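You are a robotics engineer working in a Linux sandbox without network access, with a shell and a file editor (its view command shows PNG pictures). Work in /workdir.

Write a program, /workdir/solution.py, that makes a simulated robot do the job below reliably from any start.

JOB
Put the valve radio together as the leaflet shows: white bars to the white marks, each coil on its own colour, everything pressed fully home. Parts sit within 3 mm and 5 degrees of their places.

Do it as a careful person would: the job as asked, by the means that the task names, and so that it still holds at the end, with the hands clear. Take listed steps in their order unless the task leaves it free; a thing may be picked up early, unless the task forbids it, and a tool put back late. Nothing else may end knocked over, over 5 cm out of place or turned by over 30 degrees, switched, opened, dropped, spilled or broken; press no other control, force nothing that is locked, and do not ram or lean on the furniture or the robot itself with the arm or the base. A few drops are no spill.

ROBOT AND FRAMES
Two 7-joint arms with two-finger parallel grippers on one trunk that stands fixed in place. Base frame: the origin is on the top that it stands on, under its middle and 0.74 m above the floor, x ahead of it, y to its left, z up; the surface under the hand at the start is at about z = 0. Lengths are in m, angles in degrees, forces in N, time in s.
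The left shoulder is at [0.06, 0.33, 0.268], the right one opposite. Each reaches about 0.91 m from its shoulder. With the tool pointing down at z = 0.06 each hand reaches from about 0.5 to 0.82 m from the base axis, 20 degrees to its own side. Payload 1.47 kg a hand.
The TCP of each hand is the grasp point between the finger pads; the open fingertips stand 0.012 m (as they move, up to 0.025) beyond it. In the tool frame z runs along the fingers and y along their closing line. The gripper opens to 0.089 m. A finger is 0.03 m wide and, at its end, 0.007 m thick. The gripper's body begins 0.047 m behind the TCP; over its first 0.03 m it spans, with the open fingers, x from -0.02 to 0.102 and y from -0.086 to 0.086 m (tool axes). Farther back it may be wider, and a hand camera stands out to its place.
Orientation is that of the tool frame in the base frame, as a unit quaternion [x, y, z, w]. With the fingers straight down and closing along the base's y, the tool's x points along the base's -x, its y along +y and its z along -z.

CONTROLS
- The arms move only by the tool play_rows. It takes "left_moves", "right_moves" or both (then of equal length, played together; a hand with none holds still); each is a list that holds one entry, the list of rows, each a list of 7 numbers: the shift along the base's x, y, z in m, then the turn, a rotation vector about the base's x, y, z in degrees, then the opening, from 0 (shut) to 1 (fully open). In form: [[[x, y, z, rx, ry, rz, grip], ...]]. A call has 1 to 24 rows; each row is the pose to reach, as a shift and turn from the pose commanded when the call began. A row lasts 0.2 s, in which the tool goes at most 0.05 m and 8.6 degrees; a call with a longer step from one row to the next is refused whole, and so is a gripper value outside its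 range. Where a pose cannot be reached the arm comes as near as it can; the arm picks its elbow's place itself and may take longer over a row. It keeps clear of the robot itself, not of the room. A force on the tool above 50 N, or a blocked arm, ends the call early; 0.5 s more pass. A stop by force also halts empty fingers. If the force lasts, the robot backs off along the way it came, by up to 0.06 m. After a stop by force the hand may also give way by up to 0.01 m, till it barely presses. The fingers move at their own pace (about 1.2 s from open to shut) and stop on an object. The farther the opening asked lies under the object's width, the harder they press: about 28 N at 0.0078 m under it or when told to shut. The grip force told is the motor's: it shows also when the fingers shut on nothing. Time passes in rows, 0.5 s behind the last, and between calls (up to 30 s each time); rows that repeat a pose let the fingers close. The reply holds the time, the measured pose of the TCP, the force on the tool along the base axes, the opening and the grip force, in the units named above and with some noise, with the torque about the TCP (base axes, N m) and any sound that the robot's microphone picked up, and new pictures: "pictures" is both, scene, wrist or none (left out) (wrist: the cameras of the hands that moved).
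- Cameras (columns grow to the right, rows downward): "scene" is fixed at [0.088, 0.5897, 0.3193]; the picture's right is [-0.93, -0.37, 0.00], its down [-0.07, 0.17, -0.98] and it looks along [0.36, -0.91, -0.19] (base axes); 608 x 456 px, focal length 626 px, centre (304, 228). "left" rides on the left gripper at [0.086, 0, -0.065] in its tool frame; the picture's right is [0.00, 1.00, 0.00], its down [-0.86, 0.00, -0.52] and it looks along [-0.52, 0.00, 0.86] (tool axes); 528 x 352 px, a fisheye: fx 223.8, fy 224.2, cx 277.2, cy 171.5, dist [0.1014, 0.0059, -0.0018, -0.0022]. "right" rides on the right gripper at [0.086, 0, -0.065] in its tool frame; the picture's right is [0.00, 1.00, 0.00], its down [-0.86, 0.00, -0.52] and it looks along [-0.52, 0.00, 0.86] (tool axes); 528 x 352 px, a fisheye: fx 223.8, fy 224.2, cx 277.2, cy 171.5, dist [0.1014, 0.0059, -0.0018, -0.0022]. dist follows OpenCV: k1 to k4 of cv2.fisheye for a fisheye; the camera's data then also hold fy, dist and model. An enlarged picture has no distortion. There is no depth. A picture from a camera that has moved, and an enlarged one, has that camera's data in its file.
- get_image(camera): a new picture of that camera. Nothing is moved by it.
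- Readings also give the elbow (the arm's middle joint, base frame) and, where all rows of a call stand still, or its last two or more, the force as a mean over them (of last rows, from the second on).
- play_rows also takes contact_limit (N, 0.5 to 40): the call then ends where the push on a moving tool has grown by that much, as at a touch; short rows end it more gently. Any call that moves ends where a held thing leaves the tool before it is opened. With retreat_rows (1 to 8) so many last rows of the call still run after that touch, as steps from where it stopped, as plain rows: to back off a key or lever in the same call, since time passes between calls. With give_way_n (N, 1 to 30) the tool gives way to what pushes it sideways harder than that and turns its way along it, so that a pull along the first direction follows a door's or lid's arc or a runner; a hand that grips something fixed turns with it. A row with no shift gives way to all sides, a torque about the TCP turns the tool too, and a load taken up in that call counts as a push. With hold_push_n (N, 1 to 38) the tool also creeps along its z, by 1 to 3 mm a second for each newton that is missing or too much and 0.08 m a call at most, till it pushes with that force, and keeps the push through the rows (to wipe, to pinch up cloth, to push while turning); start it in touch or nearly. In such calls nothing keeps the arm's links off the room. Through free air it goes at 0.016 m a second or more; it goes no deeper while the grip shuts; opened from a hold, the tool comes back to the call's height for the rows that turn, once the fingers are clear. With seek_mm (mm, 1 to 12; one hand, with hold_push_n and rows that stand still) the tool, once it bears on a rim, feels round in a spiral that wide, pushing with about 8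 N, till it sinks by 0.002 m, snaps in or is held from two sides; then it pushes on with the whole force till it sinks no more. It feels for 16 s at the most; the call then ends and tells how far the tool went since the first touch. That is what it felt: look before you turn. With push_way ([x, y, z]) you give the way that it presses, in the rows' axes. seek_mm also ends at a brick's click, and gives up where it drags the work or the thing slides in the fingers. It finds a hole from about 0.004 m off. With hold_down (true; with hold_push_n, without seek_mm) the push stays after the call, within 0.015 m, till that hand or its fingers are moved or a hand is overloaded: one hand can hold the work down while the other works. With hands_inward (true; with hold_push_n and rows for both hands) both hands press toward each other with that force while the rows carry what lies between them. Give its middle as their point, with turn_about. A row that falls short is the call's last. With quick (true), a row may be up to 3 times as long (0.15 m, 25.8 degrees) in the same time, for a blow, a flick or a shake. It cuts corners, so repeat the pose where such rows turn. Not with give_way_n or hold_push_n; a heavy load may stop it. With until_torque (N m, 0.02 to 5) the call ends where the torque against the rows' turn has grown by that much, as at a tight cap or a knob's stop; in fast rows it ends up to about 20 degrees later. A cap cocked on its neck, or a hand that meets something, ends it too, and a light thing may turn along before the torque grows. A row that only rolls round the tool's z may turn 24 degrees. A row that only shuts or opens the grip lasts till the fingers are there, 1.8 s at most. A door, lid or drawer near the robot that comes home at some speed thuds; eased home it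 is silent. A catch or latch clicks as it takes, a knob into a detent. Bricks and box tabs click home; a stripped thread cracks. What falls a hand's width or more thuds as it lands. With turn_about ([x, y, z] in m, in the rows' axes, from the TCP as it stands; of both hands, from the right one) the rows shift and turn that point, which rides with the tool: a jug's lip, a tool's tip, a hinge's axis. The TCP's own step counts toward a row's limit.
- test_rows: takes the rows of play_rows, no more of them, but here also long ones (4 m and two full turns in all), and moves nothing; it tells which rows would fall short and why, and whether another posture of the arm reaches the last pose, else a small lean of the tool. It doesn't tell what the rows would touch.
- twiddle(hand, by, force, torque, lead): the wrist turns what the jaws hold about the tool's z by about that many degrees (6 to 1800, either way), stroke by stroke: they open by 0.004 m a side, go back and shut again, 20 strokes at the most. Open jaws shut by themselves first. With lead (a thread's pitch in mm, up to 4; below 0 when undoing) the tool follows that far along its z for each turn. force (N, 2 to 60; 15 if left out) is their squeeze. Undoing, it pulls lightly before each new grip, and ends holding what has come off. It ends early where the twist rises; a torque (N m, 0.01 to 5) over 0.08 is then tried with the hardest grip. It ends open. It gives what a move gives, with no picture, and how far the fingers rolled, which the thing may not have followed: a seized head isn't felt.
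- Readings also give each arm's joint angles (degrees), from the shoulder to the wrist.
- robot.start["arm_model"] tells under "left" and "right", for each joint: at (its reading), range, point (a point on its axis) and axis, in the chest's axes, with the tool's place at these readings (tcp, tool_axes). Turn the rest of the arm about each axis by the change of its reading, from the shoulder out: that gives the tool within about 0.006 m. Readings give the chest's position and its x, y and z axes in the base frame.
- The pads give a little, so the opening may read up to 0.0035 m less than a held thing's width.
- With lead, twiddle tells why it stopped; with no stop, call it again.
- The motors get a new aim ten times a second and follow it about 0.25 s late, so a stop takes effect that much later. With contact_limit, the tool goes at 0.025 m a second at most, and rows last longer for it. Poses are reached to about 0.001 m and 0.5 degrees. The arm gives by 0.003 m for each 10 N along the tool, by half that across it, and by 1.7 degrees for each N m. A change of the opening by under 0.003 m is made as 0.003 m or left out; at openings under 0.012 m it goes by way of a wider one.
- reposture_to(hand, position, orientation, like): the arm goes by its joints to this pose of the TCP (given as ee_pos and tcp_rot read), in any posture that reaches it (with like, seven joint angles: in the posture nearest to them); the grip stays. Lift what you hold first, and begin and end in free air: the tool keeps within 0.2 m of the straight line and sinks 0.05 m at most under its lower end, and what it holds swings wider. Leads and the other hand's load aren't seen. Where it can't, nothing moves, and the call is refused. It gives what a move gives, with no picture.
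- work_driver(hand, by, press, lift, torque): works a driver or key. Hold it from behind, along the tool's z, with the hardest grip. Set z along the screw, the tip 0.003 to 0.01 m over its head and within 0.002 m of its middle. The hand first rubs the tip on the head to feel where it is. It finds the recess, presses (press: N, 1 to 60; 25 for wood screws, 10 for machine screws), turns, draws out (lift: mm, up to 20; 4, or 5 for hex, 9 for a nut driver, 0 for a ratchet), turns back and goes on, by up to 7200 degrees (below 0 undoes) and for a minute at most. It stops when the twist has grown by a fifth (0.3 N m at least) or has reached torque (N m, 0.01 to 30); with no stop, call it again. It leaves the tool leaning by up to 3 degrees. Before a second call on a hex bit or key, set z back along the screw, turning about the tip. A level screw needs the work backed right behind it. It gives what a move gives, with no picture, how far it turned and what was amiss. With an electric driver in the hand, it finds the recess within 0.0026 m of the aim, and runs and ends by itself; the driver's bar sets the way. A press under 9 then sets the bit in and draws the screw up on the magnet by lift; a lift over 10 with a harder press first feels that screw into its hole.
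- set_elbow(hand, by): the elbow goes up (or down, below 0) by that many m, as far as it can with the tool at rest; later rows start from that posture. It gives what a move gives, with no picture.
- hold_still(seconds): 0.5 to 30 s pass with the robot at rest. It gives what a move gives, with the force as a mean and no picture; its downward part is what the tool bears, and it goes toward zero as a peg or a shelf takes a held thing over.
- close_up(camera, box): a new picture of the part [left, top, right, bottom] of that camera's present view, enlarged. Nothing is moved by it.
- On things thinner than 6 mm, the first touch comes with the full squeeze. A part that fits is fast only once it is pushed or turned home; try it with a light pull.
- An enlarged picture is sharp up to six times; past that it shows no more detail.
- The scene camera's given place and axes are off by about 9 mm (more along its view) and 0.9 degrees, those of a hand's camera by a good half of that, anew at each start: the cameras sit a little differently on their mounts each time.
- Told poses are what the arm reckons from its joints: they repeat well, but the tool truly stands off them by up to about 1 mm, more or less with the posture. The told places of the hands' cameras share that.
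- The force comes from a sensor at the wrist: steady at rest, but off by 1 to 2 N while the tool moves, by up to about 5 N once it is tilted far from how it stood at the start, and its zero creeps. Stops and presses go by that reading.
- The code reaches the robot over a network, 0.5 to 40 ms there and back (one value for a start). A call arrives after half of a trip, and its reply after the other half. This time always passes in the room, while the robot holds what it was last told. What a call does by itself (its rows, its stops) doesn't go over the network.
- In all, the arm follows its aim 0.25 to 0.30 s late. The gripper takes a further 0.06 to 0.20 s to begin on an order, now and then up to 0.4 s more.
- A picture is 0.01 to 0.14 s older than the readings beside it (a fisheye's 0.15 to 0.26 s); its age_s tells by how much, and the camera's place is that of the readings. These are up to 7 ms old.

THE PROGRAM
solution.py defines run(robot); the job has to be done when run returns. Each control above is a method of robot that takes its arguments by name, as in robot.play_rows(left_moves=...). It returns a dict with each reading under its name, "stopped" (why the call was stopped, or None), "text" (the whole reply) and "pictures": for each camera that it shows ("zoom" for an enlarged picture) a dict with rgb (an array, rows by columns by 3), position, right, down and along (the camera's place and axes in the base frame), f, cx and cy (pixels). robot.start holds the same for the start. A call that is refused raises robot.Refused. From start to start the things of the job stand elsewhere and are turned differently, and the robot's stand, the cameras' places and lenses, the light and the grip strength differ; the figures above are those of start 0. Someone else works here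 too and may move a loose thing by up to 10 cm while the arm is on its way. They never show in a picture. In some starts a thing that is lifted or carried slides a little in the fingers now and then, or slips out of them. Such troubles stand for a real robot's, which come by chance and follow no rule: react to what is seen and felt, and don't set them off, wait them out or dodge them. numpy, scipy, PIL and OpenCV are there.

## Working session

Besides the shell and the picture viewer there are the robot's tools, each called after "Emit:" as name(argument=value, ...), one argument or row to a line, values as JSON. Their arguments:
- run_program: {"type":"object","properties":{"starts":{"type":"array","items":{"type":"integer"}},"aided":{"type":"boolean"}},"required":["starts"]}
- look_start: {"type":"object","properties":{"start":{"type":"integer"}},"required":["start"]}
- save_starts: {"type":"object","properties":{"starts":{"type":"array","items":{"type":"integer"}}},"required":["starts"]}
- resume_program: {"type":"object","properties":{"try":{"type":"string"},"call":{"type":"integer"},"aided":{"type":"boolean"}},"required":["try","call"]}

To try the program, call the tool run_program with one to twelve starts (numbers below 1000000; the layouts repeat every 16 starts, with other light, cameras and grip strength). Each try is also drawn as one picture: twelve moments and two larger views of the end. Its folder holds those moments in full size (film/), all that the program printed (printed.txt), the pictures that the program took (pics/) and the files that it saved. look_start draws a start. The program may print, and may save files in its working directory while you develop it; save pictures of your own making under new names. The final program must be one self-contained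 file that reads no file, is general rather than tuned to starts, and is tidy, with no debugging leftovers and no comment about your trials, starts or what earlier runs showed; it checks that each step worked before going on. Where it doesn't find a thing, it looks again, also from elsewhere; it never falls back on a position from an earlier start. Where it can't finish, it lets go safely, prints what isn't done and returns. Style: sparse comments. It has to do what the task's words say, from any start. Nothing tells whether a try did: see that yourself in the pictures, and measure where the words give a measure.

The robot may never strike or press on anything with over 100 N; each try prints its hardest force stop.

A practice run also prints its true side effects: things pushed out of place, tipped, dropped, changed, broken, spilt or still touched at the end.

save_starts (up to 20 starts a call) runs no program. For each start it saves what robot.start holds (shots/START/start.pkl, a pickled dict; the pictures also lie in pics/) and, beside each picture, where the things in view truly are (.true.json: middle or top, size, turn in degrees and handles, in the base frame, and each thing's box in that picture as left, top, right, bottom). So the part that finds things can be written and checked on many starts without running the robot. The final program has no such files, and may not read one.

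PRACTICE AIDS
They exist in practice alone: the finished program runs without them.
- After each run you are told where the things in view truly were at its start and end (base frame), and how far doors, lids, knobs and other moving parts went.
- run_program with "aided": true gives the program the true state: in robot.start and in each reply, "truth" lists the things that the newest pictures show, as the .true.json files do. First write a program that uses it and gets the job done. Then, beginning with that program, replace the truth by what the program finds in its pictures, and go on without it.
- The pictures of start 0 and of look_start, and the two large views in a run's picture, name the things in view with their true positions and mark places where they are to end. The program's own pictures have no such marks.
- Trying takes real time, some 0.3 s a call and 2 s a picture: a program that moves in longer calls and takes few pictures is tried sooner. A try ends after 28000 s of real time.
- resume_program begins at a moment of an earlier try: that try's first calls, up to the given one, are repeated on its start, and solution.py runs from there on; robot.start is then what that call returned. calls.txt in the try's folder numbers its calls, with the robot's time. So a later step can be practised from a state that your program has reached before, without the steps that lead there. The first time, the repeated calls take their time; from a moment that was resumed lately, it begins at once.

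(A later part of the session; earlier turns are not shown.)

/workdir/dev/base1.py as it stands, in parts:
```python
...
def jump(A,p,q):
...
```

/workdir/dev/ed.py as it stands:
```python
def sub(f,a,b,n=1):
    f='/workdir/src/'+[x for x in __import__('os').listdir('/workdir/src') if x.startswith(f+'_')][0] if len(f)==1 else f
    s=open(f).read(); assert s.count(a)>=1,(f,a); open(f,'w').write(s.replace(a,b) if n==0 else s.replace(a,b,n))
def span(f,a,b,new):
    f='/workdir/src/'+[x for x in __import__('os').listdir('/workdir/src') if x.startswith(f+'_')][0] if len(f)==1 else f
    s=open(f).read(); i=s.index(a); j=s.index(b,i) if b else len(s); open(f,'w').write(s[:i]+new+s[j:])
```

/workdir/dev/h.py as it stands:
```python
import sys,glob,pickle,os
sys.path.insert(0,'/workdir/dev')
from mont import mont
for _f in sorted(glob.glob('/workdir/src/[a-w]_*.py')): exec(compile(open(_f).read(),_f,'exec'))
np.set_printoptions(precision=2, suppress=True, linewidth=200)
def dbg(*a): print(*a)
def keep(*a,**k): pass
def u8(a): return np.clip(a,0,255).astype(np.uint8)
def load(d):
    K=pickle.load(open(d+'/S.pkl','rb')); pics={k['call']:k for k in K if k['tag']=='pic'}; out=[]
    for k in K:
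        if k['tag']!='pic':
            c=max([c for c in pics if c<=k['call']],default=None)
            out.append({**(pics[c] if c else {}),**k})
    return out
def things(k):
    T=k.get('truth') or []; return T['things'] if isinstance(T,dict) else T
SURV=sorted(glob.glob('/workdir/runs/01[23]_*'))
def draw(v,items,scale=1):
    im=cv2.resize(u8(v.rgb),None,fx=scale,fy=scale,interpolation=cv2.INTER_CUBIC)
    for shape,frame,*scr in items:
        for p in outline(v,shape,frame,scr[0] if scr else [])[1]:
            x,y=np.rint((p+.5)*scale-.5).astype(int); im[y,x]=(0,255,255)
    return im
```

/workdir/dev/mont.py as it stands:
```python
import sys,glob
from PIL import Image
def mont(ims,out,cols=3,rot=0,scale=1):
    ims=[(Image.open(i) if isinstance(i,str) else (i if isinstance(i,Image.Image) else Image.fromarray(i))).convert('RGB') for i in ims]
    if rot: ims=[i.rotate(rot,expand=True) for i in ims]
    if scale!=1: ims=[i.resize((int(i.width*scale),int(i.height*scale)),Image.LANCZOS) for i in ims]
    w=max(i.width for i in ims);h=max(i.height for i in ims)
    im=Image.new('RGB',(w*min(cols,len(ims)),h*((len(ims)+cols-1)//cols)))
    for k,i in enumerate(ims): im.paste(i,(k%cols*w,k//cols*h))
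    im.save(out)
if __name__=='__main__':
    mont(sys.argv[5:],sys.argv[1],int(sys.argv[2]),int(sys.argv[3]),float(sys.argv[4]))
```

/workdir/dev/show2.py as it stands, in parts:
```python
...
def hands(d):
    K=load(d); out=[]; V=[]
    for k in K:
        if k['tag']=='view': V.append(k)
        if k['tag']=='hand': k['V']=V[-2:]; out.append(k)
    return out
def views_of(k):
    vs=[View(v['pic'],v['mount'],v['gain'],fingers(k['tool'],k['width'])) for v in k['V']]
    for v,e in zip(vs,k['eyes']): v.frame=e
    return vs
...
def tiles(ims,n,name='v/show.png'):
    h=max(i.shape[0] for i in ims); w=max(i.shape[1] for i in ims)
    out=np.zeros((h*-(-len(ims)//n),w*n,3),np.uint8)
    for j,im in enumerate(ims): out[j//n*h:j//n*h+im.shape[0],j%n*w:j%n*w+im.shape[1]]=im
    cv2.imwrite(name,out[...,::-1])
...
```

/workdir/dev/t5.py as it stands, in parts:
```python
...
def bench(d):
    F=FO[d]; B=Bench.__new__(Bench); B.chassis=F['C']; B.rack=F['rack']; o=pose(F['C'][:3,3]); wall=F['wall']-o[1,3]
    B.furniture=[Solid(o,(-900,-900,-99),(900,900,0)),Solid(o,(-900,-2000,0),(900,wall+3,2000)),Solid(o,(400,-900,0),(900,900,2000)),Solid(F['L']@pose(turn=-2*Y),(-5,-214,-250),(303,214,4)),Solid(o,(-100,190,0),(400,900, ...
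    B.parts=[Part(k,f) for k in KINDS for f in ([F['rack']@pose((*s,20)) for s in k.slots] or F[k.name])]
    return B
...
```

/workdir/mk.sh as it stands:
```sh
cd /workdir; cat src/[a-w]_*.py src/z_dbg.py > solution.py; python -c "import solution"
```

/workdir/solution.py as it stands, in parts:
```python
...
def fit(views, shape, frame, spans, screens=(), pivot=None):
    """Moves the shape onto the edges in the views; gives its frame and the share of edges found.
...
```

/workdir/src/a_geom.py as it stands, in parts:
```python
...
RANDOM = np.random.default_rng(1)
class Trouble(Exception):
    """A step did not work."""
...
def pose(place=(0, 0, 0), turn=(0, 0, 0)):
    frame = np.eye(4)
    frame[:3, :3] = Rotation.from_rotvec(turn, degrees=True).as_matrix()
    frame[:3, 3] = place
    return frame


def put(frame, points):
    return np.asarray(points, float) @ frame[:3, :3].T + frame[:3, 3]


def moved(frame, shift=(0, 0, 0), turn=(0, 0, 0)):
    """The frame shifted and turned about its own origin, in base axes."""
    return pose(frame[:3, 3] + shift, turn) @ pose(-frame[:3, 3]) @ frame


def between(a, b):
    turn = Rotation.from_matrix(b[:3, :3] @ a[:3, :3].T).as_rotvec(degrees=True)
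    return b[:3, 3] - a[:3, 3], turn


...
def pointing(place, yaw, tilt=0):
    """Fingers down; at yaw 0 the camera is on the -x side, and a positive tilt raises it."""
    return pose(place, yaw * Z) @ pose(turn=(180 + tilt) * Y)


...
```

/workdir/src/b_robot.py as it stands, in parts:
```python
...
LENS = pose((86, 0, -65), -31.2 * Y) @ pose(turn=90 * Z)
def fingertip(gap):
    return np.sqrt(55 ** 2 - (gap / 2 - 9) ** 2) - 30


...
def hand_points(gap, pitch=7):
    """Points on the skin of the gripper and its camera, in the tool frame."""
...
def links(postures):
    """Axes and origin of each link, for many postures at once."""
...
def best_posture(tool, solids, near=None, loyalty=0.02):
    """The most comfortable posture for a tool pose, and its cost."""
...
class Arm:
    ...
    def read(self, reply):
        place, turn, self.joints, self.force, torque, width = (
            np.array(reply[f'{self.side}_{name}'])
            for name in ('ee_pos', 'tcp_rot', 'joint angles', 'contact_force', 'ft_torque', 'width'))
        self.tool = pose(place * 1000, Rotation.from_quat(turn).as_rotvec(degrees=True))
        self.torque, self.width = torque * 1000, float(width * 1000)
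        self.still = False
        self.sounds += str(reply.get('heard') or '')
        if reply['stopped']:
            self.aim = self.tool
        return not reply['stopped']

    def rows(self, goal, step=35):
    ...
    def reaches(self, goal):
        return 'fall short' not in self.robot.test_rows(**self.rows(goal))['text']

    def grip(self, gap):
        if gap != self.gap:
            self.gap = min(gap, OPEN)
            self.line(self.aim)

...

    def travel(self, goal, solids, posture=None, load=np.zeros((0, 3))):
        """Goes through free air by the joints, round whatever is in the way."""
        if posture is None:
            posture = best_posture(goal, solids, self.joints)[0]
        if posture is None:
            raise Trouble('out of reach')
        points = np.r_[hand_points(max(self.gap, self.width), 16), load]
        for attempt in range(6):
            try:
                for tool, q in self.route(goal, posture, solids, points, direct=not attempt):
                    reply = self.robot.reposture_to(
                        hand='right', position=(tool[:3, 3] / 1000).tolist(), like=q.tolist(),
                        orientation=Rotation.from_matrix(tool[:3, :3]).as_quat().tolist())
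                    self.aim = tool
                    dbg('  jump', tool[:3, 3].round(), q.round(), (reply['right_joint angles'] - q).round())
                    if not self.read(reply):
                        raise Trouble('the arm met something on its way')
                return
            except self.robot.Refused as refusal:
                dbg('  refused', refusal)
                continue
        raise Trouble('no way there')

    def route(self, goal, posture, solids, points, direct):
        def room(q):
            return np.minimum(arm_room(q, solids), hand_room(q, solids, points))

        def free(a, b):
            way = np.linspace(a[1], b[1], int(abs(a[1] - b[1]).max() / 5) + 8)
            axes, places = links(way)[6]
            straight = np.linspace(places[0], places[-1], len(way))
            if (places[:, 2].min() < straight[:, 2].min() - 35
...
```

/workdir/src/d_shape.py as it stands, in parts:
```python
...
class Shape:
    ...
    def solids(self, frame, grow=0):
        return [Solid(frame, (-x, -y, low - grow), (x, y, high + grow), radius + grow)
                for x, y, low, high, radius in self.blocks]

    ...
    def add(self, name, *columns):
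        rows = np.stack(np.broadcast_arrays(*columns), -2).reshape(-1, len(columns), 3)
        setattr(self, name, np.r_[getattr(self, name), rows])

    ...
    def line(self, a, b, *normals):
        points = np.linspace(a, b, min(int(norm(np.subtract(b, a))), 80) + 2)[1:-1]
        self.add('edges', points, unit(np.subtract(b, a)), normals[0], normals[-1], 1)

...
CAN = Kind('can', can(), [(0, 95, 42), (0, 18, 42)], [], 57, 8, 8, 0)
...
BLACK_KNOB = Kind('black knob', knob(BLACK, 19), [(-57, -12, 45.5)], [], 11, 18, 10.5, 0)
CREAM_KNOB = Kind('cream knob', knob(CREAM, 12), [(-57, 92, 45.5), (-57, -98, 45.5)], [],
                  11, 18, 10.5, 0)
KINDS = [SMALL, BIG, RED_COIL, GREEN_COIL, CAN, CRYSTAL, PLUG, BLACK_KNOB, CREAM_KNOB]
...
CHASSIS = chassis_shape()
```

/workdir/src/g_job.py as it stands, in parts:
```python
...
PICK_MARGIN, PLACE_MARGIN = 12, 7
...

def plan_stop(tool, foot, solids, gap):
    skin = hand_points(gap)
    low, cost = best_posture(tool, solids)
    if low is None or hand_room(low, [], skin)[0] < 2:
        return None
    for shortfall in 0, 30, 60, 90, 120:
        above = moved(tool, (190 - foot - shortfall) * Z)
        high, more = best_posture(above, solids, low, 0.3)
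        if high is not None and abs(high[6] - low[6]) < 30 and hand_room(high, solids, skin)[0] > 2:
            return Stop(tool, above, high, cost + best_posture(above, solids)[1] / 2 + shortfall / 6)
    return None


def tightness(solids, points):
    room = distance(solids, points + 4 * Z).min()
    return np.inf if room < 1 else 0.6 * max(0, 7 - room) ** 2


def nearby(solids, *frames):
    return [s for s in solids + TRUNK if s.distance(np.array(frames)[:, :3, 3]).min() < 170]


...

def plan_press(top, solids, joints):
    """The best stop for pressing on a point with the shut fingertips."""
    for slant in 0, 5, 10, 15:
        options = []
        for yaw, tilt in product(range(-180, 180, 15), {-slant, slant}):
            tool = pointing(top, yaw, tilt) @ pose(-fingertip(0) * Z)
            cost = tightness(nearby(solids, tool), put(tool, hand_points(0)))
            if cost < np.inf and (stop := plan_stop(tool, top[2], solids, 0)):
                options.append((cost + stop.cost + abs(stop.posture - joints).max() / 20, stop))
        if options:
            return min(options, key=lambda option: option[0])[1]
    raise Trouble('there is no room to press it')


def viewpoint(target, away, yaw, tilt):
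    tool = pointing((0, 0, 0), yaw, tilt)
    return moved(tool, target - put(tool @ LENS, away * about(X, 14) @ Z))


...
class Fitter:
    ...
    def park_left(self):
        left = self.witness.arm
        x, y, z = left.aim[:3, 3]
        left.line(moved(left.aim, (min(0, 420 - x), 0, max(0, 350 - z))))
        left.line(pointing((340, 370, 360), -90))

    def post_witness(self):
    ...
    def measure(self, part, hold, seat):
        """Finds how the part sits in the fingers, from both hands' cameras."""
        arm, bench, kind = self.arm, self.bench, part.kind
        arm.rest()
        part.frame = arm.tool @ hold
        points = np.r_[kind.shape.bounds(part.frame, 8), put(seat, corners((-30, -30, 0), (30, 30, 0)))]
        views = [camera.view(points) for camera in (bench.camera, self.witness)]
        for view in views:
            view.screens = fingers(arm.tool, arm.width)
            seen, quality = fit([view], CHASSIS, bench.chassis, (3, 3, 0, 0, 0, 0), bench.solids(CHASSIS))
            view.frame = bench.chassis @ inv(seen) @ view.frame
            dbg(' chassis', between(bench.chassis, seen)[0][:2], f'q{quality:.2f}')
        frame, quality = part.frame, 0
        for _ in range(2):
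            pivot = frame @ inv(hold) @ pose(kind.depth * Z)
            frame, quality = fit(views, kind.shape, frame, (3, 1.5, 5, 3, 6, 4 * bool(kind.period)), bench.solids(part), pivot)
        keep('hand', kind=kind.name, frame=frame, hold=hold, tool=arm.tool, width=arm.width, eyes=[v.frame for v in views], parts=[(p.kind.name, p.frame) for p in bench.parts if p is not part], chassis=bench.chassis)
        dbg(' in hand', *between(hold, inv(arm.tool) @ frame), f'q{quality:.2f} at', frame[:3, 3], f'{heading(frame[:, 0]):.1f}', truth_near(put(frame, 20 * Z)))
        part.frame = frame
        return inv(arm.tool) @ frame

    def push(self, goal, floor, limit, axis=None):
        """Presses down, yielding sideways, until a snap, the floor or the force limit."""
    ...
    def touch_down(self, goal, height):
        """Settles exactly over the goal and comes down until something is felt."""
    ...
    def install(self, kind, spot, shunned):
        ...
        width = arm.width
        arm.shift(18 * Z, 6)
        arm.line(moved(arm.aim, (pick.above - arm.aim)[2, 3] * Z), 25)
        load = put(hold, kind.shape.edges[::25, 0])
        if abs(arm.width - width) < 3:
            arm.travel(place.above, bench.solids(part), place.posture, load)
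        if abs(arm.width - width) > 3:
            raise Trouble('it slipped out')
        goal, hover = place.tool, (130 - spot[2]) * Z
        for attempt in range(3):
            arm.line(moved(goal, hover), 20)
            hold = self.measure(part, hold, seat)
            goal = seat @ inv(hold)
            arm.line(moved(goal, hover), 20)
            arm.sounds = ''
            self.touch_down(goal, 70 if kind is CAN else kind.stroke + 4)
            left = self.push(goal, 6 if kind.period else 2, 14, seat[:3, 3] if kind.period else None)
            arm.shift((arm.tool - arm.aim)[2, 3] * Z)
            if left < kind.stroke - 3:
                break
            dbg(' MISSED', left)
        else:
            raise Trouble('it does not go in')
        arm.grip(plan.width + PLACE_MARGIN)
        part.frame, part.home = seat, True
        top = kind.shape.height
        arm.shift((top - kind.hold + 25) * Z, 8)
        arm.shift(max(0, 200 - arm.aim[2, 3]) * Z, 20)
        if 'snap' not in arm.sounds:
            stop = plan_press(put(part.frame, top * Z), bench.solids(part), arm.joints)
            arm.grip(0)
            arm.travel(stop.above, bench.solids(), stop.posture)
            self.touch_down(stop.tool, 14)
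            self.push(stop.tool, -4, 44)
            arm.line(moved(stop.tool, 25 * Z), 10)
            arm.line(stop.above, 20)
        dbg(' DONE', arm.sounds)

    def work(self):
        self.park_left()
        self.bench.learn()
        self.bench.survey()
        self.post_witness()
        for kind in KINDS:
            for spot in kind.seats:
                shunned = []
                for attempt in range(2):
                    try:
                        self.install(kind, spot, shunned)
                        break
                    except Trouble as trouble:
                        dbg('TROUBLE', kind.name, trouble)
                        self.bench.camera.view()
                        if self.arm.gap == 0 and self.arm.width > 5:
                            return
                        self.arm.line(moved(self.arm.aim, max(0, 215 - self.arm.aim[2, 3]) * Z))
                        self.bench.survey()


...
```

```bash
cd /workdir && sed -n '572,590p;690,700p' runs/017_start11/detail.txt | cut -c1-520 | sed 's/contact_force/F/; s/ft_torque=[^]]*]//; s/tcp_rot=[^]]*]//'; grep -h "short\|itself" runs/017_start{10,5,6,9}/detail.txt | sed 's/->.*\["/["/' | cut -c1-330
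```

```text
572 play_rows {'right_moves': ([-0.0005, -0.0002, -0.002, 0.0, 0.0, 0.0, 0.0], 2)} -> ee_pos=[0.2167, -0.2262, 0.0894]  F=[-1.7, -0.4, 6.4]  width=0.0 joint angles=[18.1, -56.4, 23.2, 180.7, 23.7, 55.9, 2.7] 905.0 ['stops so far: 1, the hardest at 50 N']
573 play_rows {'right_moves': ([-0.0005, -0.0003, -0.002, 0.0, 0.0, 0.0, 0.0], 2)} -> ee_pos=[0.2167, -0.2262, 0.0894]  F=[-1.5, -0.2, 6.3]  width=0.0 joint angles=[18.1, -56.4, 23.2, 180.7, 23.7, 55.9, 2.7] 906.0 ['stops so far: 1, the hardest at 50 N']
574 play_rows {'right_moves': ([-0.0005, -0.0002, -0.002, 0.0, 0.0, 0.0, 0.0], 2)} -> ee_pos=[0.2167, -0.2262, 0.0894]  F=[-1.5, -0.2, 6.3]  width=0.0 joint angles=[18.1, -56.4, 23.2, 180.7, 23.7, 55.9, 2.7] 907.0 ['stops so far: 1, the hardest at 50 N']
575 play_rows {'right_moves': ([-0.0005, -0.0002, -0.002, 0.0, 0.0, 0.0, 0.0], 2)} -> ee_pos=[0.2167, -0.2262, 0.0894]  F=[-1.6, -0.2, 6.5]  width=0.0 joint angles=[18.1, -56.4, 23.2, 180.7, 23.7, 55.9, 2.7] 908.0 ['stops so far: 1, the hardest at 50 N']
576 play_rows {'right_moves': ([-0.0005, -0.0002, -0.002, 0.0, 0.0, 0.0, 0.0], 2)} -> ee_pos=[0.2167, -0.2262, 0.0894]  F=[-1.6, -0.3, 6.3]  width=0.0 joint angles=[18.1, -56.4, 23.2, 180.7, 23.7, 55.9, 2.7] 908.9 ['stops so far: 1, the hardest at 50 N']
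577 play_rows {'right_moves': ([-0.0005, -0.0002, -0.002, 0.0, 0.0, 0.0, 0.0], 2)} -> ee_pos=[0.2167, -0.2262, 0.0894]  F=[-1.7, -0.5, 6.2]  width=0.0 joint angles=[18.1, -56.4, 23.2, 180.7, 23.7, 55.9, 2.7] 909.9 ['stops so far: 1, the hardest at 50 N']
578 play_rows {'right_moves': ([-0.0005, -0.0003, -0.002, 0.0, 0.0, 0.0, 0.0], 2)} -> ee_pos=[0.2167, -0.2262, 0.0894]  F=[-1.7, -0.4, 6.2]  width=0.0 joint angles=[18.1, -56.4, 23.2, 180.7, 23.7, 55.9, 2.7] 910.9 ['stops so far: 1, the hardest at 50 N']
579 play_rows {'right_moves': ([-0.0005, -0.0003, -0.002, 0.0, 0.0, 0.0, 0.0], 2)} -> ee_pos=[0.2167, -0.2262, 0.0894]  F=[-1.7, -0.3, 6.1]  width=0.0 joint angles=[18.1, -56.4, 23.2, 180.7, 23.7, 55.9, 2.7] 911.9 ['stops so far: 1, the hardest at 50 N']
580 play_rows {'right_moves': ([-0.0005, -0.0002, -0.002, 0.0, 0.0, 0.0, 0.0], 2)} -> ee_pos=[0.2167, -0.2262, 0.0894]  F=[-1.7, -0.4, 6.4]  width=0.0 joint angles=[18.1, -56.4, 23.2, 180.7, 23.7, 55.9, 2.7] 912.8 ['stops so far: 1, the hardest at 50 N']
581 play_rows {'right_moves': ([-0.0005, -0.0003, -0.002, 0.0, 0.0, 0.0, 0.0], 2)} -> ee_pos=[0.2167, -0.2262, 0.0894]  F=[-1.8, -0.3, 6.4]  width=0.0 joint angles=[18.1, -56.4, 23.2, 180.8, 23.7, 55.9, 2.7] 913.8 ['stops so far: 1, the hardest at 50 N']
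582 play_rows {'right_moves': ([-0.0005, -0.0002, -0.002, 0.0, 0.0, 0.0, 0.0], 2)} -> ee_pos=[0.2167, -0.2262, 0.0894]  F=[-1.8, -0.3, 6.4]  width=0.0 joint angles=[18.1, -56.4, 23.2, 180.8, 23.7, 55.9, 2.7] 914.8 ['stops so far: 1, the hardest at 50 N']
583 play_rows {'right_moves': ([-0.0005, -0.0002, -0.002, 0.0, 0.0, 0.0, 0.0], 2)} -> ee_pos=[0.2167, -0.2262, 0.0894]  F=[-1.7, -0.4, 6.5]  width=0.0 joint angles=[18.1, -56.4, 23.2, 180.8, 23.7, 55.9, 2.7] 915.8 ['stops so far: 1, the hardest at 50 N']
584 play_rows {'right_moves': ([-0.0005, -0.0003, -0.002, 0.0, 0.0, 0.0, 0.0], 2)} -> ee_pos=[0.2167, -0.2262, 0.0894]  F=[-1.8, -0.3, 6.3]  width=0.0 joint angles=[18.1, -56.4, 23.2, 180.8, 23.7, 55.9, 2.7] 916.7 ['stops so far: 1, the hardest at 50 N']
585 play_rows {'right_moves': ([-0.0005, -0.0002, -0.002, 0.0, 0.0, 0.0, 0.0], 2)} -> ee_pos=[0.2167, -0.2262, 0.0894]  F=[-1.9, -0.5, 6.2]  width=0.0 joint angles=[18.1, -56.4, 23.2, 180.8, 23.7, 55.9, 2.7] 917.7 ['stops so far: 1, the hardest at 50 N']
586 play_rows {'right_moves': ([-0.0006, -0.0003, -0.002, 0.0, 0.0, 0.0, 0.0], 2)} -> ee_pos=[0.2167, -0.2262, 0.0894]  F=[-1.9, -0.3, 6.2]  width=0.0 joint angles=[18.1, -56.4, 23.2, 180.8, 23.7, 55.9, 2.7] 918.7 ['stops so far: 1, the hardest at 50 N']
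587 play_rows {'right_moves': ([-0.0006, -0.0002, -0.002, 0.0, 0.0, 0.0, 0.0], 2)} -> ee_pos=[0.2167, -0.2262, 0.0894]  F=[-1.9, -0.4, 6.1]  width=0.0 joint angles=[18.1, -56.4, 23.2, 180.8, 23.7, 55.9, 2.7] 919.6 ['stops so far: 1, the hardest at 50 N']
588 play_rows {'right_moves': ([-0.0006, -0.0003, -0.002, 0.0, 0.0, 0.0, 0.0], 2)} -> ee_pos=[0.2167, -0.2262, 0.0894]  F=[-1.8, -0.2, 6.3]  width=0.0 joint angles=[18.1, -56.4, 23.2, 180.8, 23.7, 55.9, 2.7] 920.6 ['stops so far: 1, the hardest at 50 N']
589 play_rows {'right_moves': ([-0.0005, -0.0002, -0.002, 0.0, 0.0, 0.0, 0.0], 2)} -> ee_pos=[0.2167, -0.2262, 0.0894]  F=[-1.9, -0.5, 6.4]  width=0.0 joint angles=[18.1, -56.4, 23.2, 180.8, 23.7, 55.9, 2.7] 921.6 ['stops so far: 1, the hardest at 50 N']
590 play_rows {'right_moves': ([-0.0006, -0.0003, -0.002, 0.0, 0.0, 0.0, 0.0], 2)} -> ee_pos=[0.2167, -0.2262, 0.0894]  F=[-1.8, -0.4, 6.2]  width=0.0 joint angles=[18.1, -56.4, 23.2, 180.8, 23.7, 55.9, 2.7] 922.6 ['stops so far: 1, the hardest at 50 N']
690 play_rows {'right_moves': ([0.0, 0.0, 0.0898, 0.0, 0.0, 0.0, 0.3483], 6)} -> ee_pos=[0.2202, -0.3152, 0.1998]  F=[0.1, 1.0, 1.0]  width=0.0302 joint angles=[6.3, -54.7, -9.7, 161.2, 0.8, 86.4, 32.4] 1075.5 ['stops so far: 1, the hardest at 50 N']
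691 play_rows {'right_moves': ([0.0, 0.0, 0.0, 0.0, 0.0, 0.0, 0.0], 2)} -> ee_pos=[0.2202, -0.3152, 0.1996]  F=[0.2, 0.9, 0.9]  width=0.0 joint angles=[6.3, -54.7, -9.7, 161.2, 0.8, 86.4, 32.3] 1078.3 ['stops so far: 1, the hardest at 50 N']
692 reposture_to {'hand': 'right', 'position': [0.218, -0.314, 0.214], 'like': [-45.07, -79.058, 29.853, 161.47, 28.865, 100.174, -6.0], 'orientation': [0.965, -0.259, -0.042, -0.011]} -> ee_pos=[0.2179, -0.3134, 0.2142]  F=[0.2, 1.2, 1.1]  width=0.0 joint angles=[-42.0, -77.6, 28.3, 161.8, 27.4, 98.6, -3.4] 1080.1 ['stops so far: 1, the hardest at 50 N']
693 play_rows {'right_moves': ([-0.0003, -0.0001, -0.1121, -0.0429, 0.1458, 0.0523, 0.0], 13)} -> ee_pos=[0.2168, -0.3135, 0.1026]  F=[-0.1, 0.9, 1.0]  width=0.0 joint angles=[-16.1, -66.7, 25.3, 180.3, 26.6, 71.3, 13.4] 1083.7 ['stops so far: 1, the hardest at 50 N']
694 play_rows {'right_moves': ([0.0008, -0.0, -0.0005, 0.0084, -0.105, 0.0449, 0.0], 2)} -> ee_pos=[0.2186, -0.3138, 0.1021]  F=[0.4, 0.7, 1.1]  width=0.0 joint angles=[-16.3, -66.0, 25.4, 180.1, 26.7, 70.8, 13.3] 1084.7 ['stops so far: 1, the hardest at 50 N']
695 play_rows {'right_moves': ([-0.001, 0.0003, 0.0, 0.038, 0.0056, 0.0462, 0.0], 2)} -> ee_pos=[0.2176, -0.313, 0.1012]  F=[0.1, 0.9, 1.1]  width=0.0 joint angles=[-15.9, -66.2, 25.5, 180.4, 26.9, 70.8, 13.5] 1085.7 ['stops so far: 1, the hardest at 50 N']
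696 hold_still {'seconds': 0.5} -> ee_pos=[0.2177, -0.313, 0.1013]  F=[0.1, 1.0, 1.0]  width=0.0 joint angles=[-16.0, -66.2, 25.5, 180.3, 26.9, 70.8, 13.5] 1086.7 ['stops so far: 1, the hardest at 50 N']
697 play_rows {'right_moves': ([0.0, 0.0, -0.014, 0.0, 0.0, 0.0, 0.0], 6), 'contact_limit': 4} -> ee_pos=[0.2171, -0.3137, 0.0976]  F=[0.2, 0.9, 1.2]  width=0.0 joint angles=[-15.8, -65.9, 25.7, 180.8, 27.1, 70.0, 13.4] 1087.8 ["right hand out of reach, approached as far as the arm can: row 3 (row 3: the arm would meet the robot's body; short by 0.005 m and 0.0 degrees)", 'stops so far: 1, the hardest at 50 N']
698 play_rows {'right_moves': ([0.0002, 0.0, -0.002, 0.0, 0.0, 0.0, 0.0], 2)} -> ee_pos=[0.2172, -0.3136, 0.0978]  F=[-0.2, 0.9, 0.9]  width=0.0 joint angles=[-15.8, -65.9, 25.7, 180.8, 27.1, 70.1, 13.4] 1088.8 ['stops so far: 1, the hardest at 50 N']
699 play_rows {'right_moves': ([0.0001, -0.0, -0.002, 0.0, 0.0, 0.0, 0.0], 2)} -> ee_pos=[0.2172, -0.3136, 0.0977]  F=[-0.2, 0.9, 1.0]  width=0.0 joint angles=[-15.8, -65.9, 25.7, 180.8, 27.1, 70.1, 13.4] 1089.8 ['stops so far: 1, the hardest at 50 N']
700 play_rows {'right_moves': ([0.0001, -0.0, -0.002, 0.0, 0.0, 0.0, 0.0], 2)} -> ee_pos=[0.2172, -0.3136, 0.0977]  F=[0.2, 0.9, 1.0]  width=0.0 joint angles=[-15.8, -65.9, 25.7, 180.8, 27.1, 70.1, 13.4] 1090.8 ['stops so far: 1, the hardest at 50 N']
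2 play_rows {'left_moves': ([-0.08, 0.4523, 0.01, 0.09, 0.09, -90.0, 1.0], 15)} ["left hand out of reach, approached as far as the arm can: row 14 (row 14: the arm would meet the robot's body; short by 0.016 m and 3.0 degrees)"]
33 play_rows {'left_moves': ([-0.0712, -0.1421, -0.1133, -30.0, -0.0, 0.0, 1.0], 7)} -> ee_pos=[0.2638, -0.3952, 0.268] tcp_rot=[0.704, 0.705, 0.063, -0.061] contact_force=[-0.3, -0.4, -0.2] ft_torque=[0.06, -0.06, -0.01] width=0.0889 joint angles=[-9.5, -53.0, -12.7, 150.2, -0.4, 84.9, -107.0] 87.9 ['left hand out of reach, app
2 play_rows {'left_moves': ([-0.0462, 0.4296, 0.01, -0.0, 0.0, -89.8854, 1.0], 14)} ["left hand out of reach, approached as far as the arm can: row 13 (row 13: the arm would meet the robot's body; short by 0.015 m and 3.0 degrees)"]
33 play_rows {'left_moves': ([-0.072, -0.1417, -0.1134, -30.0, -0.0, 0.0, 1.0], 7)} -> ee_pos=[0.2631, -0.3944, 0.268] tcp_rot=[0.704, 0.704, 0.062, -0.063] contact_force=[0.1, 0.0, 0.0] ft_torque=[0.0, 0.01, 0.0] width=0.0887 joint angles=[-9.7, -52.9, -12.4, 150.1, -0.3, 85.2, -107.0] 85.2 ['left hand out of reach, approached 
2 play_rows {'left_moves': ([-0.08, 0.4275, 0.01, -0.09, -0.09, -90.0, 1.0], 14)} ["left hand out of reach, approached as far as the arm can: row 13 (row 13: the arm would meet the robot's body; short by 0.015 m and 3.0 degrees)"]
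33 play_rows {'left_moves': ([-0.0712, -0.1422, -0.1118, -30.0, -0.0, 0.0, 1.0], 7)} -> ee_pos=[0.2641, -0.395, 0.2697] tcp_rot=[0.704, 0.705, 0.061, -0.062] contact_force=[0.2, -0.3, 0.5] ft_torque=[0.02, 0.03, -0.01] width=0.0888 joint angles=[-9.4, -52.6, -12.5, 149.7, -0.4, 85.3, -106.8] 86.1 ['left hand out of reach, approa
2 play_rows {'left_moves': ([-0.0459, 0.4344, 0.01, 0.0, 0.0, -90.0, 1.0], 14)} ["left hand out of reach, approached as far as the arm can: row 13 (row 13: the arm would meet the robot's body; short by 0.014 m and 3.0 degrees)"]
33 play_rows {'left_moves': ([-0.0709, -0.1417, -0.1135, -30.0, -0.0, 0.0, 1.0], 7)} -> ee_pos=[0.2637, -0.3941, 0.2682] tcp_rot=[0.706, 0.703, 0.06, -0.06] contact_force=[-0.1, 0.1, -0.1] ft_torque=[-0.02, -0.02, 0.0] width=0.0888 joint angles=[-9.5, -53.0, -12.3, 150.1, -0.4, 85.0, -106.4] 84.2 ['left hand out of reach, approa
```

```bash
cd /workdir && cat > /tmp/a.py <<'E'
exec(open('dev/show2.py').read().split("if __name")[0])
ims=[]
for d in '017_start10','017_start11':
    H=hands('runs/'+d)
    for k in H:
        if k['kind'] in('crystal','plug','cream knob') and len(ims)<6: ims.append(cv2.resize(u8(views_of(k)[1].rgb),(400,400)))
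tiles(ims,3)
E
python /tmp/a.py
```

```text
(no output)
```

View /workdir/v/show.png

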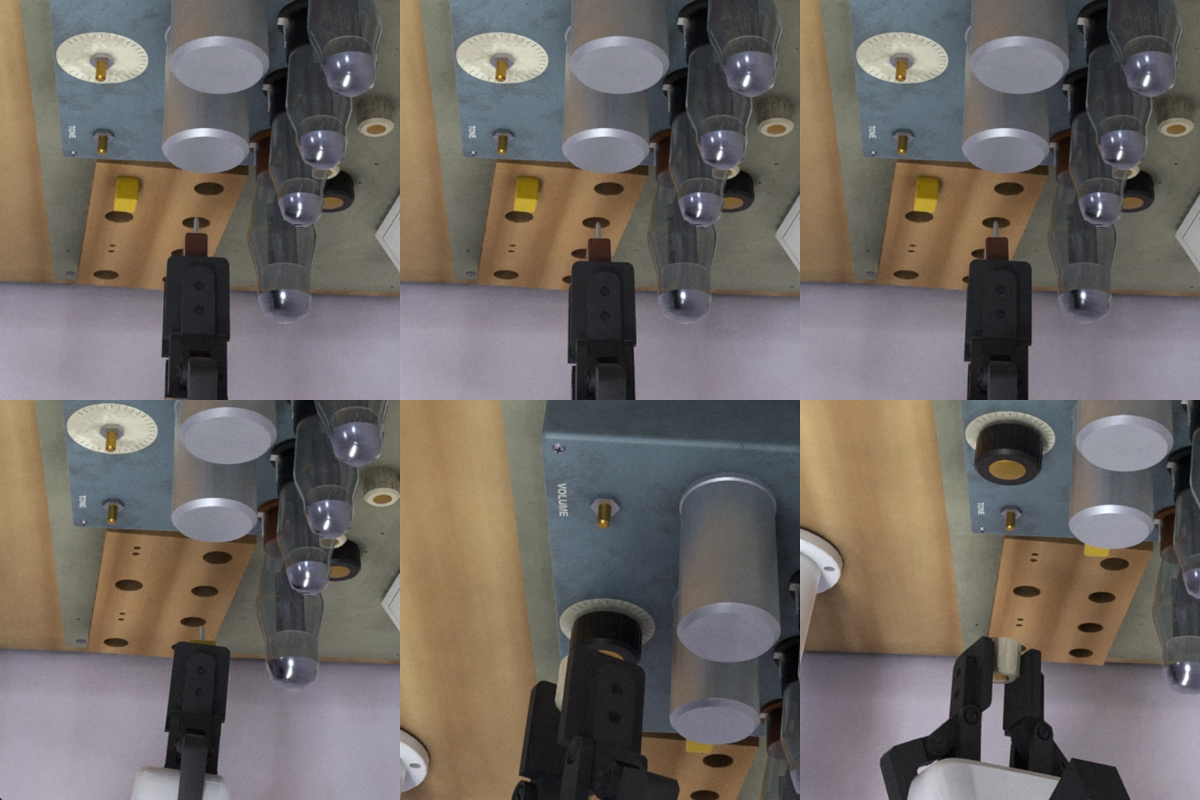

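```bash
cd /workdir && grep -h "^33 " runs/017_start*/detail.txt | sed 's/->.*\[.left/[left/' | cut -c1-330; python - <<'E'
exec(open('dev/h.py').read())
for d in sorted(glob.glob('runs/017*')):
    k=[k for k in load(d) if k['tag']=='view' and k['side']=='left'][0]; print(d,k['tool'][:3,3],k['tool'][:3,2],(k['tool']@LENS)[:3,3])
E
awk '/^crystal plan/{p=1} /^plug plan/{p=0} p' runs/017_start10/log.txt | cut -c1-200 | grep -v chassis | head -40
```

```text
33 play_rows {'left_moves': ([-0.0712, -0.1421, -0.1133, -30.0, -0.0, 0.0, 1.0], 7)} [left hand out of reach, approached as far as the arm can: row 4 (row 4: joint 2, 7 at its end (1 is at the shoulder); short by 0.011 m and 2.0 degrees)']
33 play_rows {'left_moves': ([-0.1218, -0.2916, -0.1137, -30.0, -0.0, 0.0, 1.0], 11)} -> ee_pos=[0.2131, -0.5443, 0.2679] tcp_rot=[0.704, 0.704, 0.061, -0.061] contact_force=[0.3, 0.1, 0.3] ft_torque=[-0.02, 0.03, 0.01] width=0.0889 joint angles=[-48.3, -35.9, -8.5, 140.7, 0.7, 83.0, -144.9] 86.5 []
33 play_rows {'left_moves': ([-0.1227, -0.2922, -0.1133, -30.0, -0.0, 0.0, 1.0], 11)} -> ee_pos=[0.2125, -0.5444, 0.2677] tcp_rot=[0.704, 0.705, 0.06, -0.061] contact_force=[0.0, -0.3, 0.0] ft_torque=[0.06, 0.0, 0.0] width=0.0888 joint angles=[-43.0, -36.5, -12.6, 140.7, -1.6, 83.1, -142.3] 86.8 []
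33 play_rows {'left_moves': ([-0.072, -0.1417, -0.1134, -30.0, -0.0, 0.0, 1.0], 7)} [left hand out of reach, approached as far as the arm can: row 4 (row 4: joint 2, 7 at its end (1 is at the shoulder); short by 0.015 m and 2.0 degrees)']
33 play_rows {'left_moves': ([-0.0712, -0.1422, -0.1118, -30.0, -0.0, 0.0, 1.0], 7)} [left hand out of reach, approached as far as the arm can: row 4 (row 4: joint 2, 7 at its end (1 is at the shoulder); short by 0.011 m and 2.0 degrees)']
33 play_rows {'left_moves': ([-0.0709, -0.1417, -0.1135, -30.0, -0.0, 0.0, 1.0], 7)} [left hand out of reach, approached as far as the arm can: row 4 (row 4: joint 2, 7 at its end (1 is at the shoulder); short by 0.016 m and 3.0 degrees)']
runs/017_start10 [298.  266.6 292.8] [ 0.   -0.31 -0.95] [292.65 368.36 327.99]
runs/017_start11 [220.4  63.3 246.2] [ 0.   -0.5  -0.87] [215.24 170.17 259.39]
runs/017_start3 [221.4  63.1 246. ] [-0.   -0.5  -0.87] [216.79 169.91 259.81]
runs/017_start5 [298.9 271.7 294. ] [ 0.   -0.3  -0.95] [293.96 373.18 330.03]
runs/017_start6 [299.4 266.5 293.7] [-0.   -0.31 -0.95] [294.59 368.29 328.86]
runs/017_start9 [299.5 273.  294.6] [ 0.   -0.3  -0.96] [295.04 374.24 331.36]
crystal plan -180 -180 0 cost 2 tight 0 0 stops 1 1 lift 170 [-19. -54.   0. 157.   0.  76. -14.]
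  jump [ 270. -402.  231.] [-19. -54.   0. 157.   0.  76. -14.] [ 0.  0. -0. -0. -0.  0.  1.]
 locate [-0.06  0.    0.  ] [ 270.39 -401.7    19.96] -5.0 q0.82 p0.75 bar None TRUTH brown crystal [ 270. -401.   30.] yaw 85.0 tilt 0
 locate [0.27 0.47 0.  ] [ 270.66 -401.23   19.96] -5.5 q0.71 p0.59 bar None TRUTH brown crystal [ 270. -401.   30.] yaw 85.0 tilt 0
 gripped 20.9 (array([ 0.14,  0.43, -0.06]), array([-0.  , -0.  ,  0.07]))
  jump [ 324. -115.  231.] [ 41. -25.  -2. 141.  -1.  64.  40.] [-2. -0.  2.  0.  1. -0. -0.]
 in hand [-2.02 -0.38  1.93] [-0.1   0.98 -0.3 ] q0.73 at [ 321.56 -115.15  127.72] 0.0 TRUTH brown crystal [ 323. -115.  139.] yaw 90.0 tilt 0
   push [0.33 0.67 7.9 ] [0.  0.  0.6] 0
   push [0.13 0.67 7.9 ] [ 0.2 -0.4  4.1] 9
   push [0.33 0.57 7.9 ] [-2.2  0.1  8.6] -8
   push [0.33 0.67 7.9 ] [-3.2 -0.4 11.1] -19
   push [0.23 0.57 7.9 ] [-2.5 -0.3 12.6] -10
   push [0.13 0.57 7.9 ] [-1.7 -0.2 13.9] -10
 MISSED 7.900181092416005
 in hand [-0.52 -0.04 -0.01] [ 0.2  -1.64  0.45] q0.72 at [ 322.98 -116.22  130.18] -0.4 TRUTH brown crystal [ 324. -116.  142.] yaw 90.0 tilt 3
   push [1.44 0.25 7.94] [-0.2 -0.2  0.8] -11
   push [0.84 0.25 8.14] [-0.5 -1.1  4.5] 7
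   push [1.04 0.35 8.04] [-1.3 -2.   8.8] 4
   push [0.94 0.35 8.04] [-0.4 -2.  10.3] 4
   push [1.04 0.35 8.04] [-2.2 -0.8 13. ] -12
   push [0.94 0.35 8.04] [-1.5 -0.5 13.9] -31
 MISSED 8.03753260178135
 in hand [-0.93 -0.14  0.09] [ 0.35 -1.87  0.25] q0.70 at [ 321.64 -115.88  129.49] -0.0 TRUTH brown crystal [ 323. -116.  141.] yaw 91.0 tilt 3
   push [-0.38 -0.08  7.16] [ 0.2 -0.1  0.1] -10
   push [-0.18  0.02  6.26] [-0.9 -0.7  3. ] -21
   push [-0.28  0.52  5.76] [-1.9 -1.2  5.7] -20
  jump [ 324. -115.  214.] [ 41. -25.  -2. 143.  -1.  62.  40.] [-2.  0.  2. -0.  1.  0. -0.]
   push [-0.03  0.55  8.48] [-0.1 -0.4  0.4] 0
   push [-0.43  0.65  8.38] [-0.4 -0.5  3.8] 0
   push [0.87 0.75 8.38] [-0.9 -1.7  8.1] 0
   push [1.47 0.55 7.48] [-1.2 -0.7  9.6] 0
   push [0.67 0.85 6.68] [-1.8 -1.8 13. ] 0
   push [-0.03  0.45  6.28] [-1.8 -1.2 14.2] 0
   push [0.37 0.65 6.18] [-2.7 -1.5 17.6] 0
   push [0.47 0.35 5.58] [-3.9 -0.5 21.5] 0
   push [-0.33  0.35  4.78] [-4.  -2.2 24.6] 0
   push [-0.43  0.35  4.38] [-4.8 -1.2 27.4] 0
  HEARD 522 snap
 DONE snap
```

```bash
cd /workdir && cat > /tmp/e.py <<'E'
exec(open('dev/ed.py').read())
sub('b',"""        if reply['stopped']:
            self.aim = self.tool
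        return not reply['stopped']
""","""        halted = bool(reply['stopped']) or 'out of reach' in reply['text']
        if halted:
            self.aim = self.tool
        return not halted
""")
span('b',"    def travel(","    def route(",'''    def jump(self, tool, posture):
        reply = self.robot.reposture_to(
            hand=self.side, position=(tool[:3, 3] / 1000).tolist(), like=posture.tolist(),
            orientation=Rotation.from_matrix(tool[:3, :3]).as_quat().tolist())
        self.aim = tool
        dbg('  jump', tool[:3, 3].round(), posture.round(), (reply[f'{self.side}_joint angles'] - posture).round())
        if not self.read(reply):
            raise Trouble('the arm met something on its way')

    def travel(self, goal, solids, posture=None, load=np.zeros((0, 3))):
        """Goes through free air by the joints, round whatever is in the way."""
        if posture is None:
            posture = best_posture(goal, solids, self.joints)[0]
        if posture is None:
            raise Trouble('out of reach')
        points = np.r_[hand_points(max(self.gap, self.width), 16), load]
        for attempt in range(6):
            try:
                for stop in self.route(goal, posture, solids, points, direct=not attempt):
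                    self.jump(*stop)
                return
            except self.robot.Refused as refusal:
                dbg('  refused', refusal)
                continue
        raise Trouble('no way there')

''')
sub('g',"""        left.line(pointing((340, 370, 360), -90))
""","""        mirrored = best_posture(pointing((380, -330, 350), 90), [])[0]
        left.jump(pointing((380, 330, 350), -90), mirrored)
""")
sub('g',"""def plan_stop(tool, foot, solids, gap):
    skin = hand_points(gap)
    low, cost = best_posture(tool, solids)
""","""def plan_stop(tool, foot, solids, gap, reserve=4):
    skin = hand_points(gap)
    low, cost = best_posture(moved(tool, -reserve * Z), solids)
""")
span('g',"def plan_press(","def viewpoint(",'''def plan_presses(top, solids, joints):
    """Stops for pressing on a point with the shut fingertips, the best first."""
    options = []
    for slant in 0, 5, 10, 15, 20:
        if sum(cost < slant + 4 for cost, _ in options) > 4:
            break
        for yaw, roll in product(range(-180, 180, 15), {-slant, slant}):
            tool = pointing(top + 0.1 * slant * Z, yaw) @ pose(turn=roll * X) @ pose(-fingertip(0) * Z)
            cost = slant + tightness(nearby(solids, tool), put(tool, hand_points(0)))
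            if cost < np.inf and (stop := plan_stop(tool, top[2], solids, 0, 25)):
                options.append((cost + stop.cost + abs(stop.posture - joints).max() / 20, stop))
    return [stop for _, stop in sorted(options, key=lambda option: option[0])]


''')
sub('g',"""        frame, quality = part.frame, 0
        for _ in range(2):
            pivot = frame @ inv(hold) @ pose(kind.depth * Z)
            frame, quality = fit(views, kind.shape, frame, (3, 1.5, 5, 3, 6, 4 * bool(kind.period)), bench.solids(part), pivot)
""","""        pivot, screens, results = arm.tool @ pose(kind.depth * Z), nearby(bench.solids(part), part.frame), []
        spans = np.array([3, 1.5, 5, 3, 6, 4 * bool(kind.period)])
        for scatter in 0, 1, 1, 1:
            slip = RANDOM.normal(0, scatter * spans * (0.6, 0.2, 0.6, 0.2, 0.6, 0.5))
            frame = pivot @ pose(*np.split(slip, 2)) @ inv(pivot) @ part.frame
            for _ in range(2):
                frame, quality = fit(views, kind.shape, frame, spans, screens, pivot)
            results.append((quality, frame))
        quality, frame = max(results, key=lambda result: result[0])
""")
span('g',"        goal, hover = place.tool","    def work(",'''        goal, hover = place.tool, (130 - spot[2]) * Z
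        for attempt in range(4):
            arm.line(moved(goal, hover), 20)
            for _ in range(3):
                hold = self.measure(part, hold, seat)
                shift, turn = between(goal, seat @ inv(hold))
                goal = seat @ inv(hold)
                arm.line(moved(goal, hover), 20)
                if norm(shift) < 4 and norm(turn) < 4:
                    break
            arm.sounds = ''
            self.touch_down(goal, 70 if kind is CAN else kind.stroke + 4)
            left = self.push(goal, kind.stroke - 6.5, 14, seat[:3, 3] if kind.period else None)
            arm.shift((arm.tool - arm.aim)[2, 3] * Z)
            if left < kind.stroke - 3.5:
                break
            dbg(' MISSED', left)
        else:
            raise Trouble('it does not go in')
        arm.grip(plan.width + PLACE_MARGIN)
        part.frame, part.home = seat, True
        top = kind.shape.height
        arm.shift((top - kind.hold + 25) * Z, 8)
        arm.shift(max(0, 200 - arm.aim[2, 3]) * Z, 20)
        for stop in plan_presses(put(part.frame, top * Z), bench.solids(part), arm.joints)[:9:3]:
            if 'snap' in arm.sounds:
                break
            arm.grip(0)
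            arm.travel(stop.above, bench.solids(), stop.posture)
            if arm.reaches(moved(stop.tool, -14 * Z)):
                self.touch_down(stop.tool, 14)
                self.push(stop.tool, -4, 44)
                arm.line(moved(stop.tool, 25 * Z), 10)
                arm.line(stop.above, 20)
            else:  # dbg
                dbg(' press not in reach')
        dbg(' DONE', arm.sounds)

''')
E
python /tmp/e.py && sh mk.sh && python - <<'E'
exec(open('/workdir/dev/h.py').read())
import time
print(links([45.5, 6.5, 5.2, 100.4, -0.6, 73.2, -129.2])[6])
print(best_posture(pointing((380, -330, 350), 90), []))
ch=pose((273,-215,0)); S=CHASSIS.solids(ch)+[s for k in KINDS[:7] for p in k.seats for s in k.shape.solids(ch@pose(p))]
for p in BLACK_KNOB.seats+CREAM_KNOB.seats:
    t=time.time(); o=plan_presses(put(ch,np.add(p,19*Z)),S,np.array([34,-57,0,160,0,82,-6]))
    print(len(o),time.time()-t,[(s.posture.round(),round(s.cost),s.tool[:3,2],best_posture(s.tool,S)[0][3]) for s in o[:1]])
E
```

```text
(array([[[-1., -0., -0.],
        [-0.,  1., -0.],
        [ 0., -0., -1.]]]), array([[385.81,  63.84, 281.05]]))
(array([ -0.  , -30.53,   0.  , 125.13,   0.  ,  85.39,  90.  ]), np.float64(9.473903143468002e-15))
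78 3.4459877014160156 [(array([ 33., -54.,  -7., 159.,   2.,  82., -46.]), 1, array([-0.17,  0.04, -0.98]), np.float64(175.2382880753356))]
24 1.0228471755981445 [(array([ 53., -43.,  -0., 155.,  -0.,  68., -22.]), 0, array([-0., -0., -1.]), np.float64(169.14231715166096))]
47 2.392744541168213 [(array([  6., -55.,  -9., 159.,   1.,  89., -58.]), 1, array([-0.22,  0.13, -0.97]), np.float64(175.32721378712404))]
```

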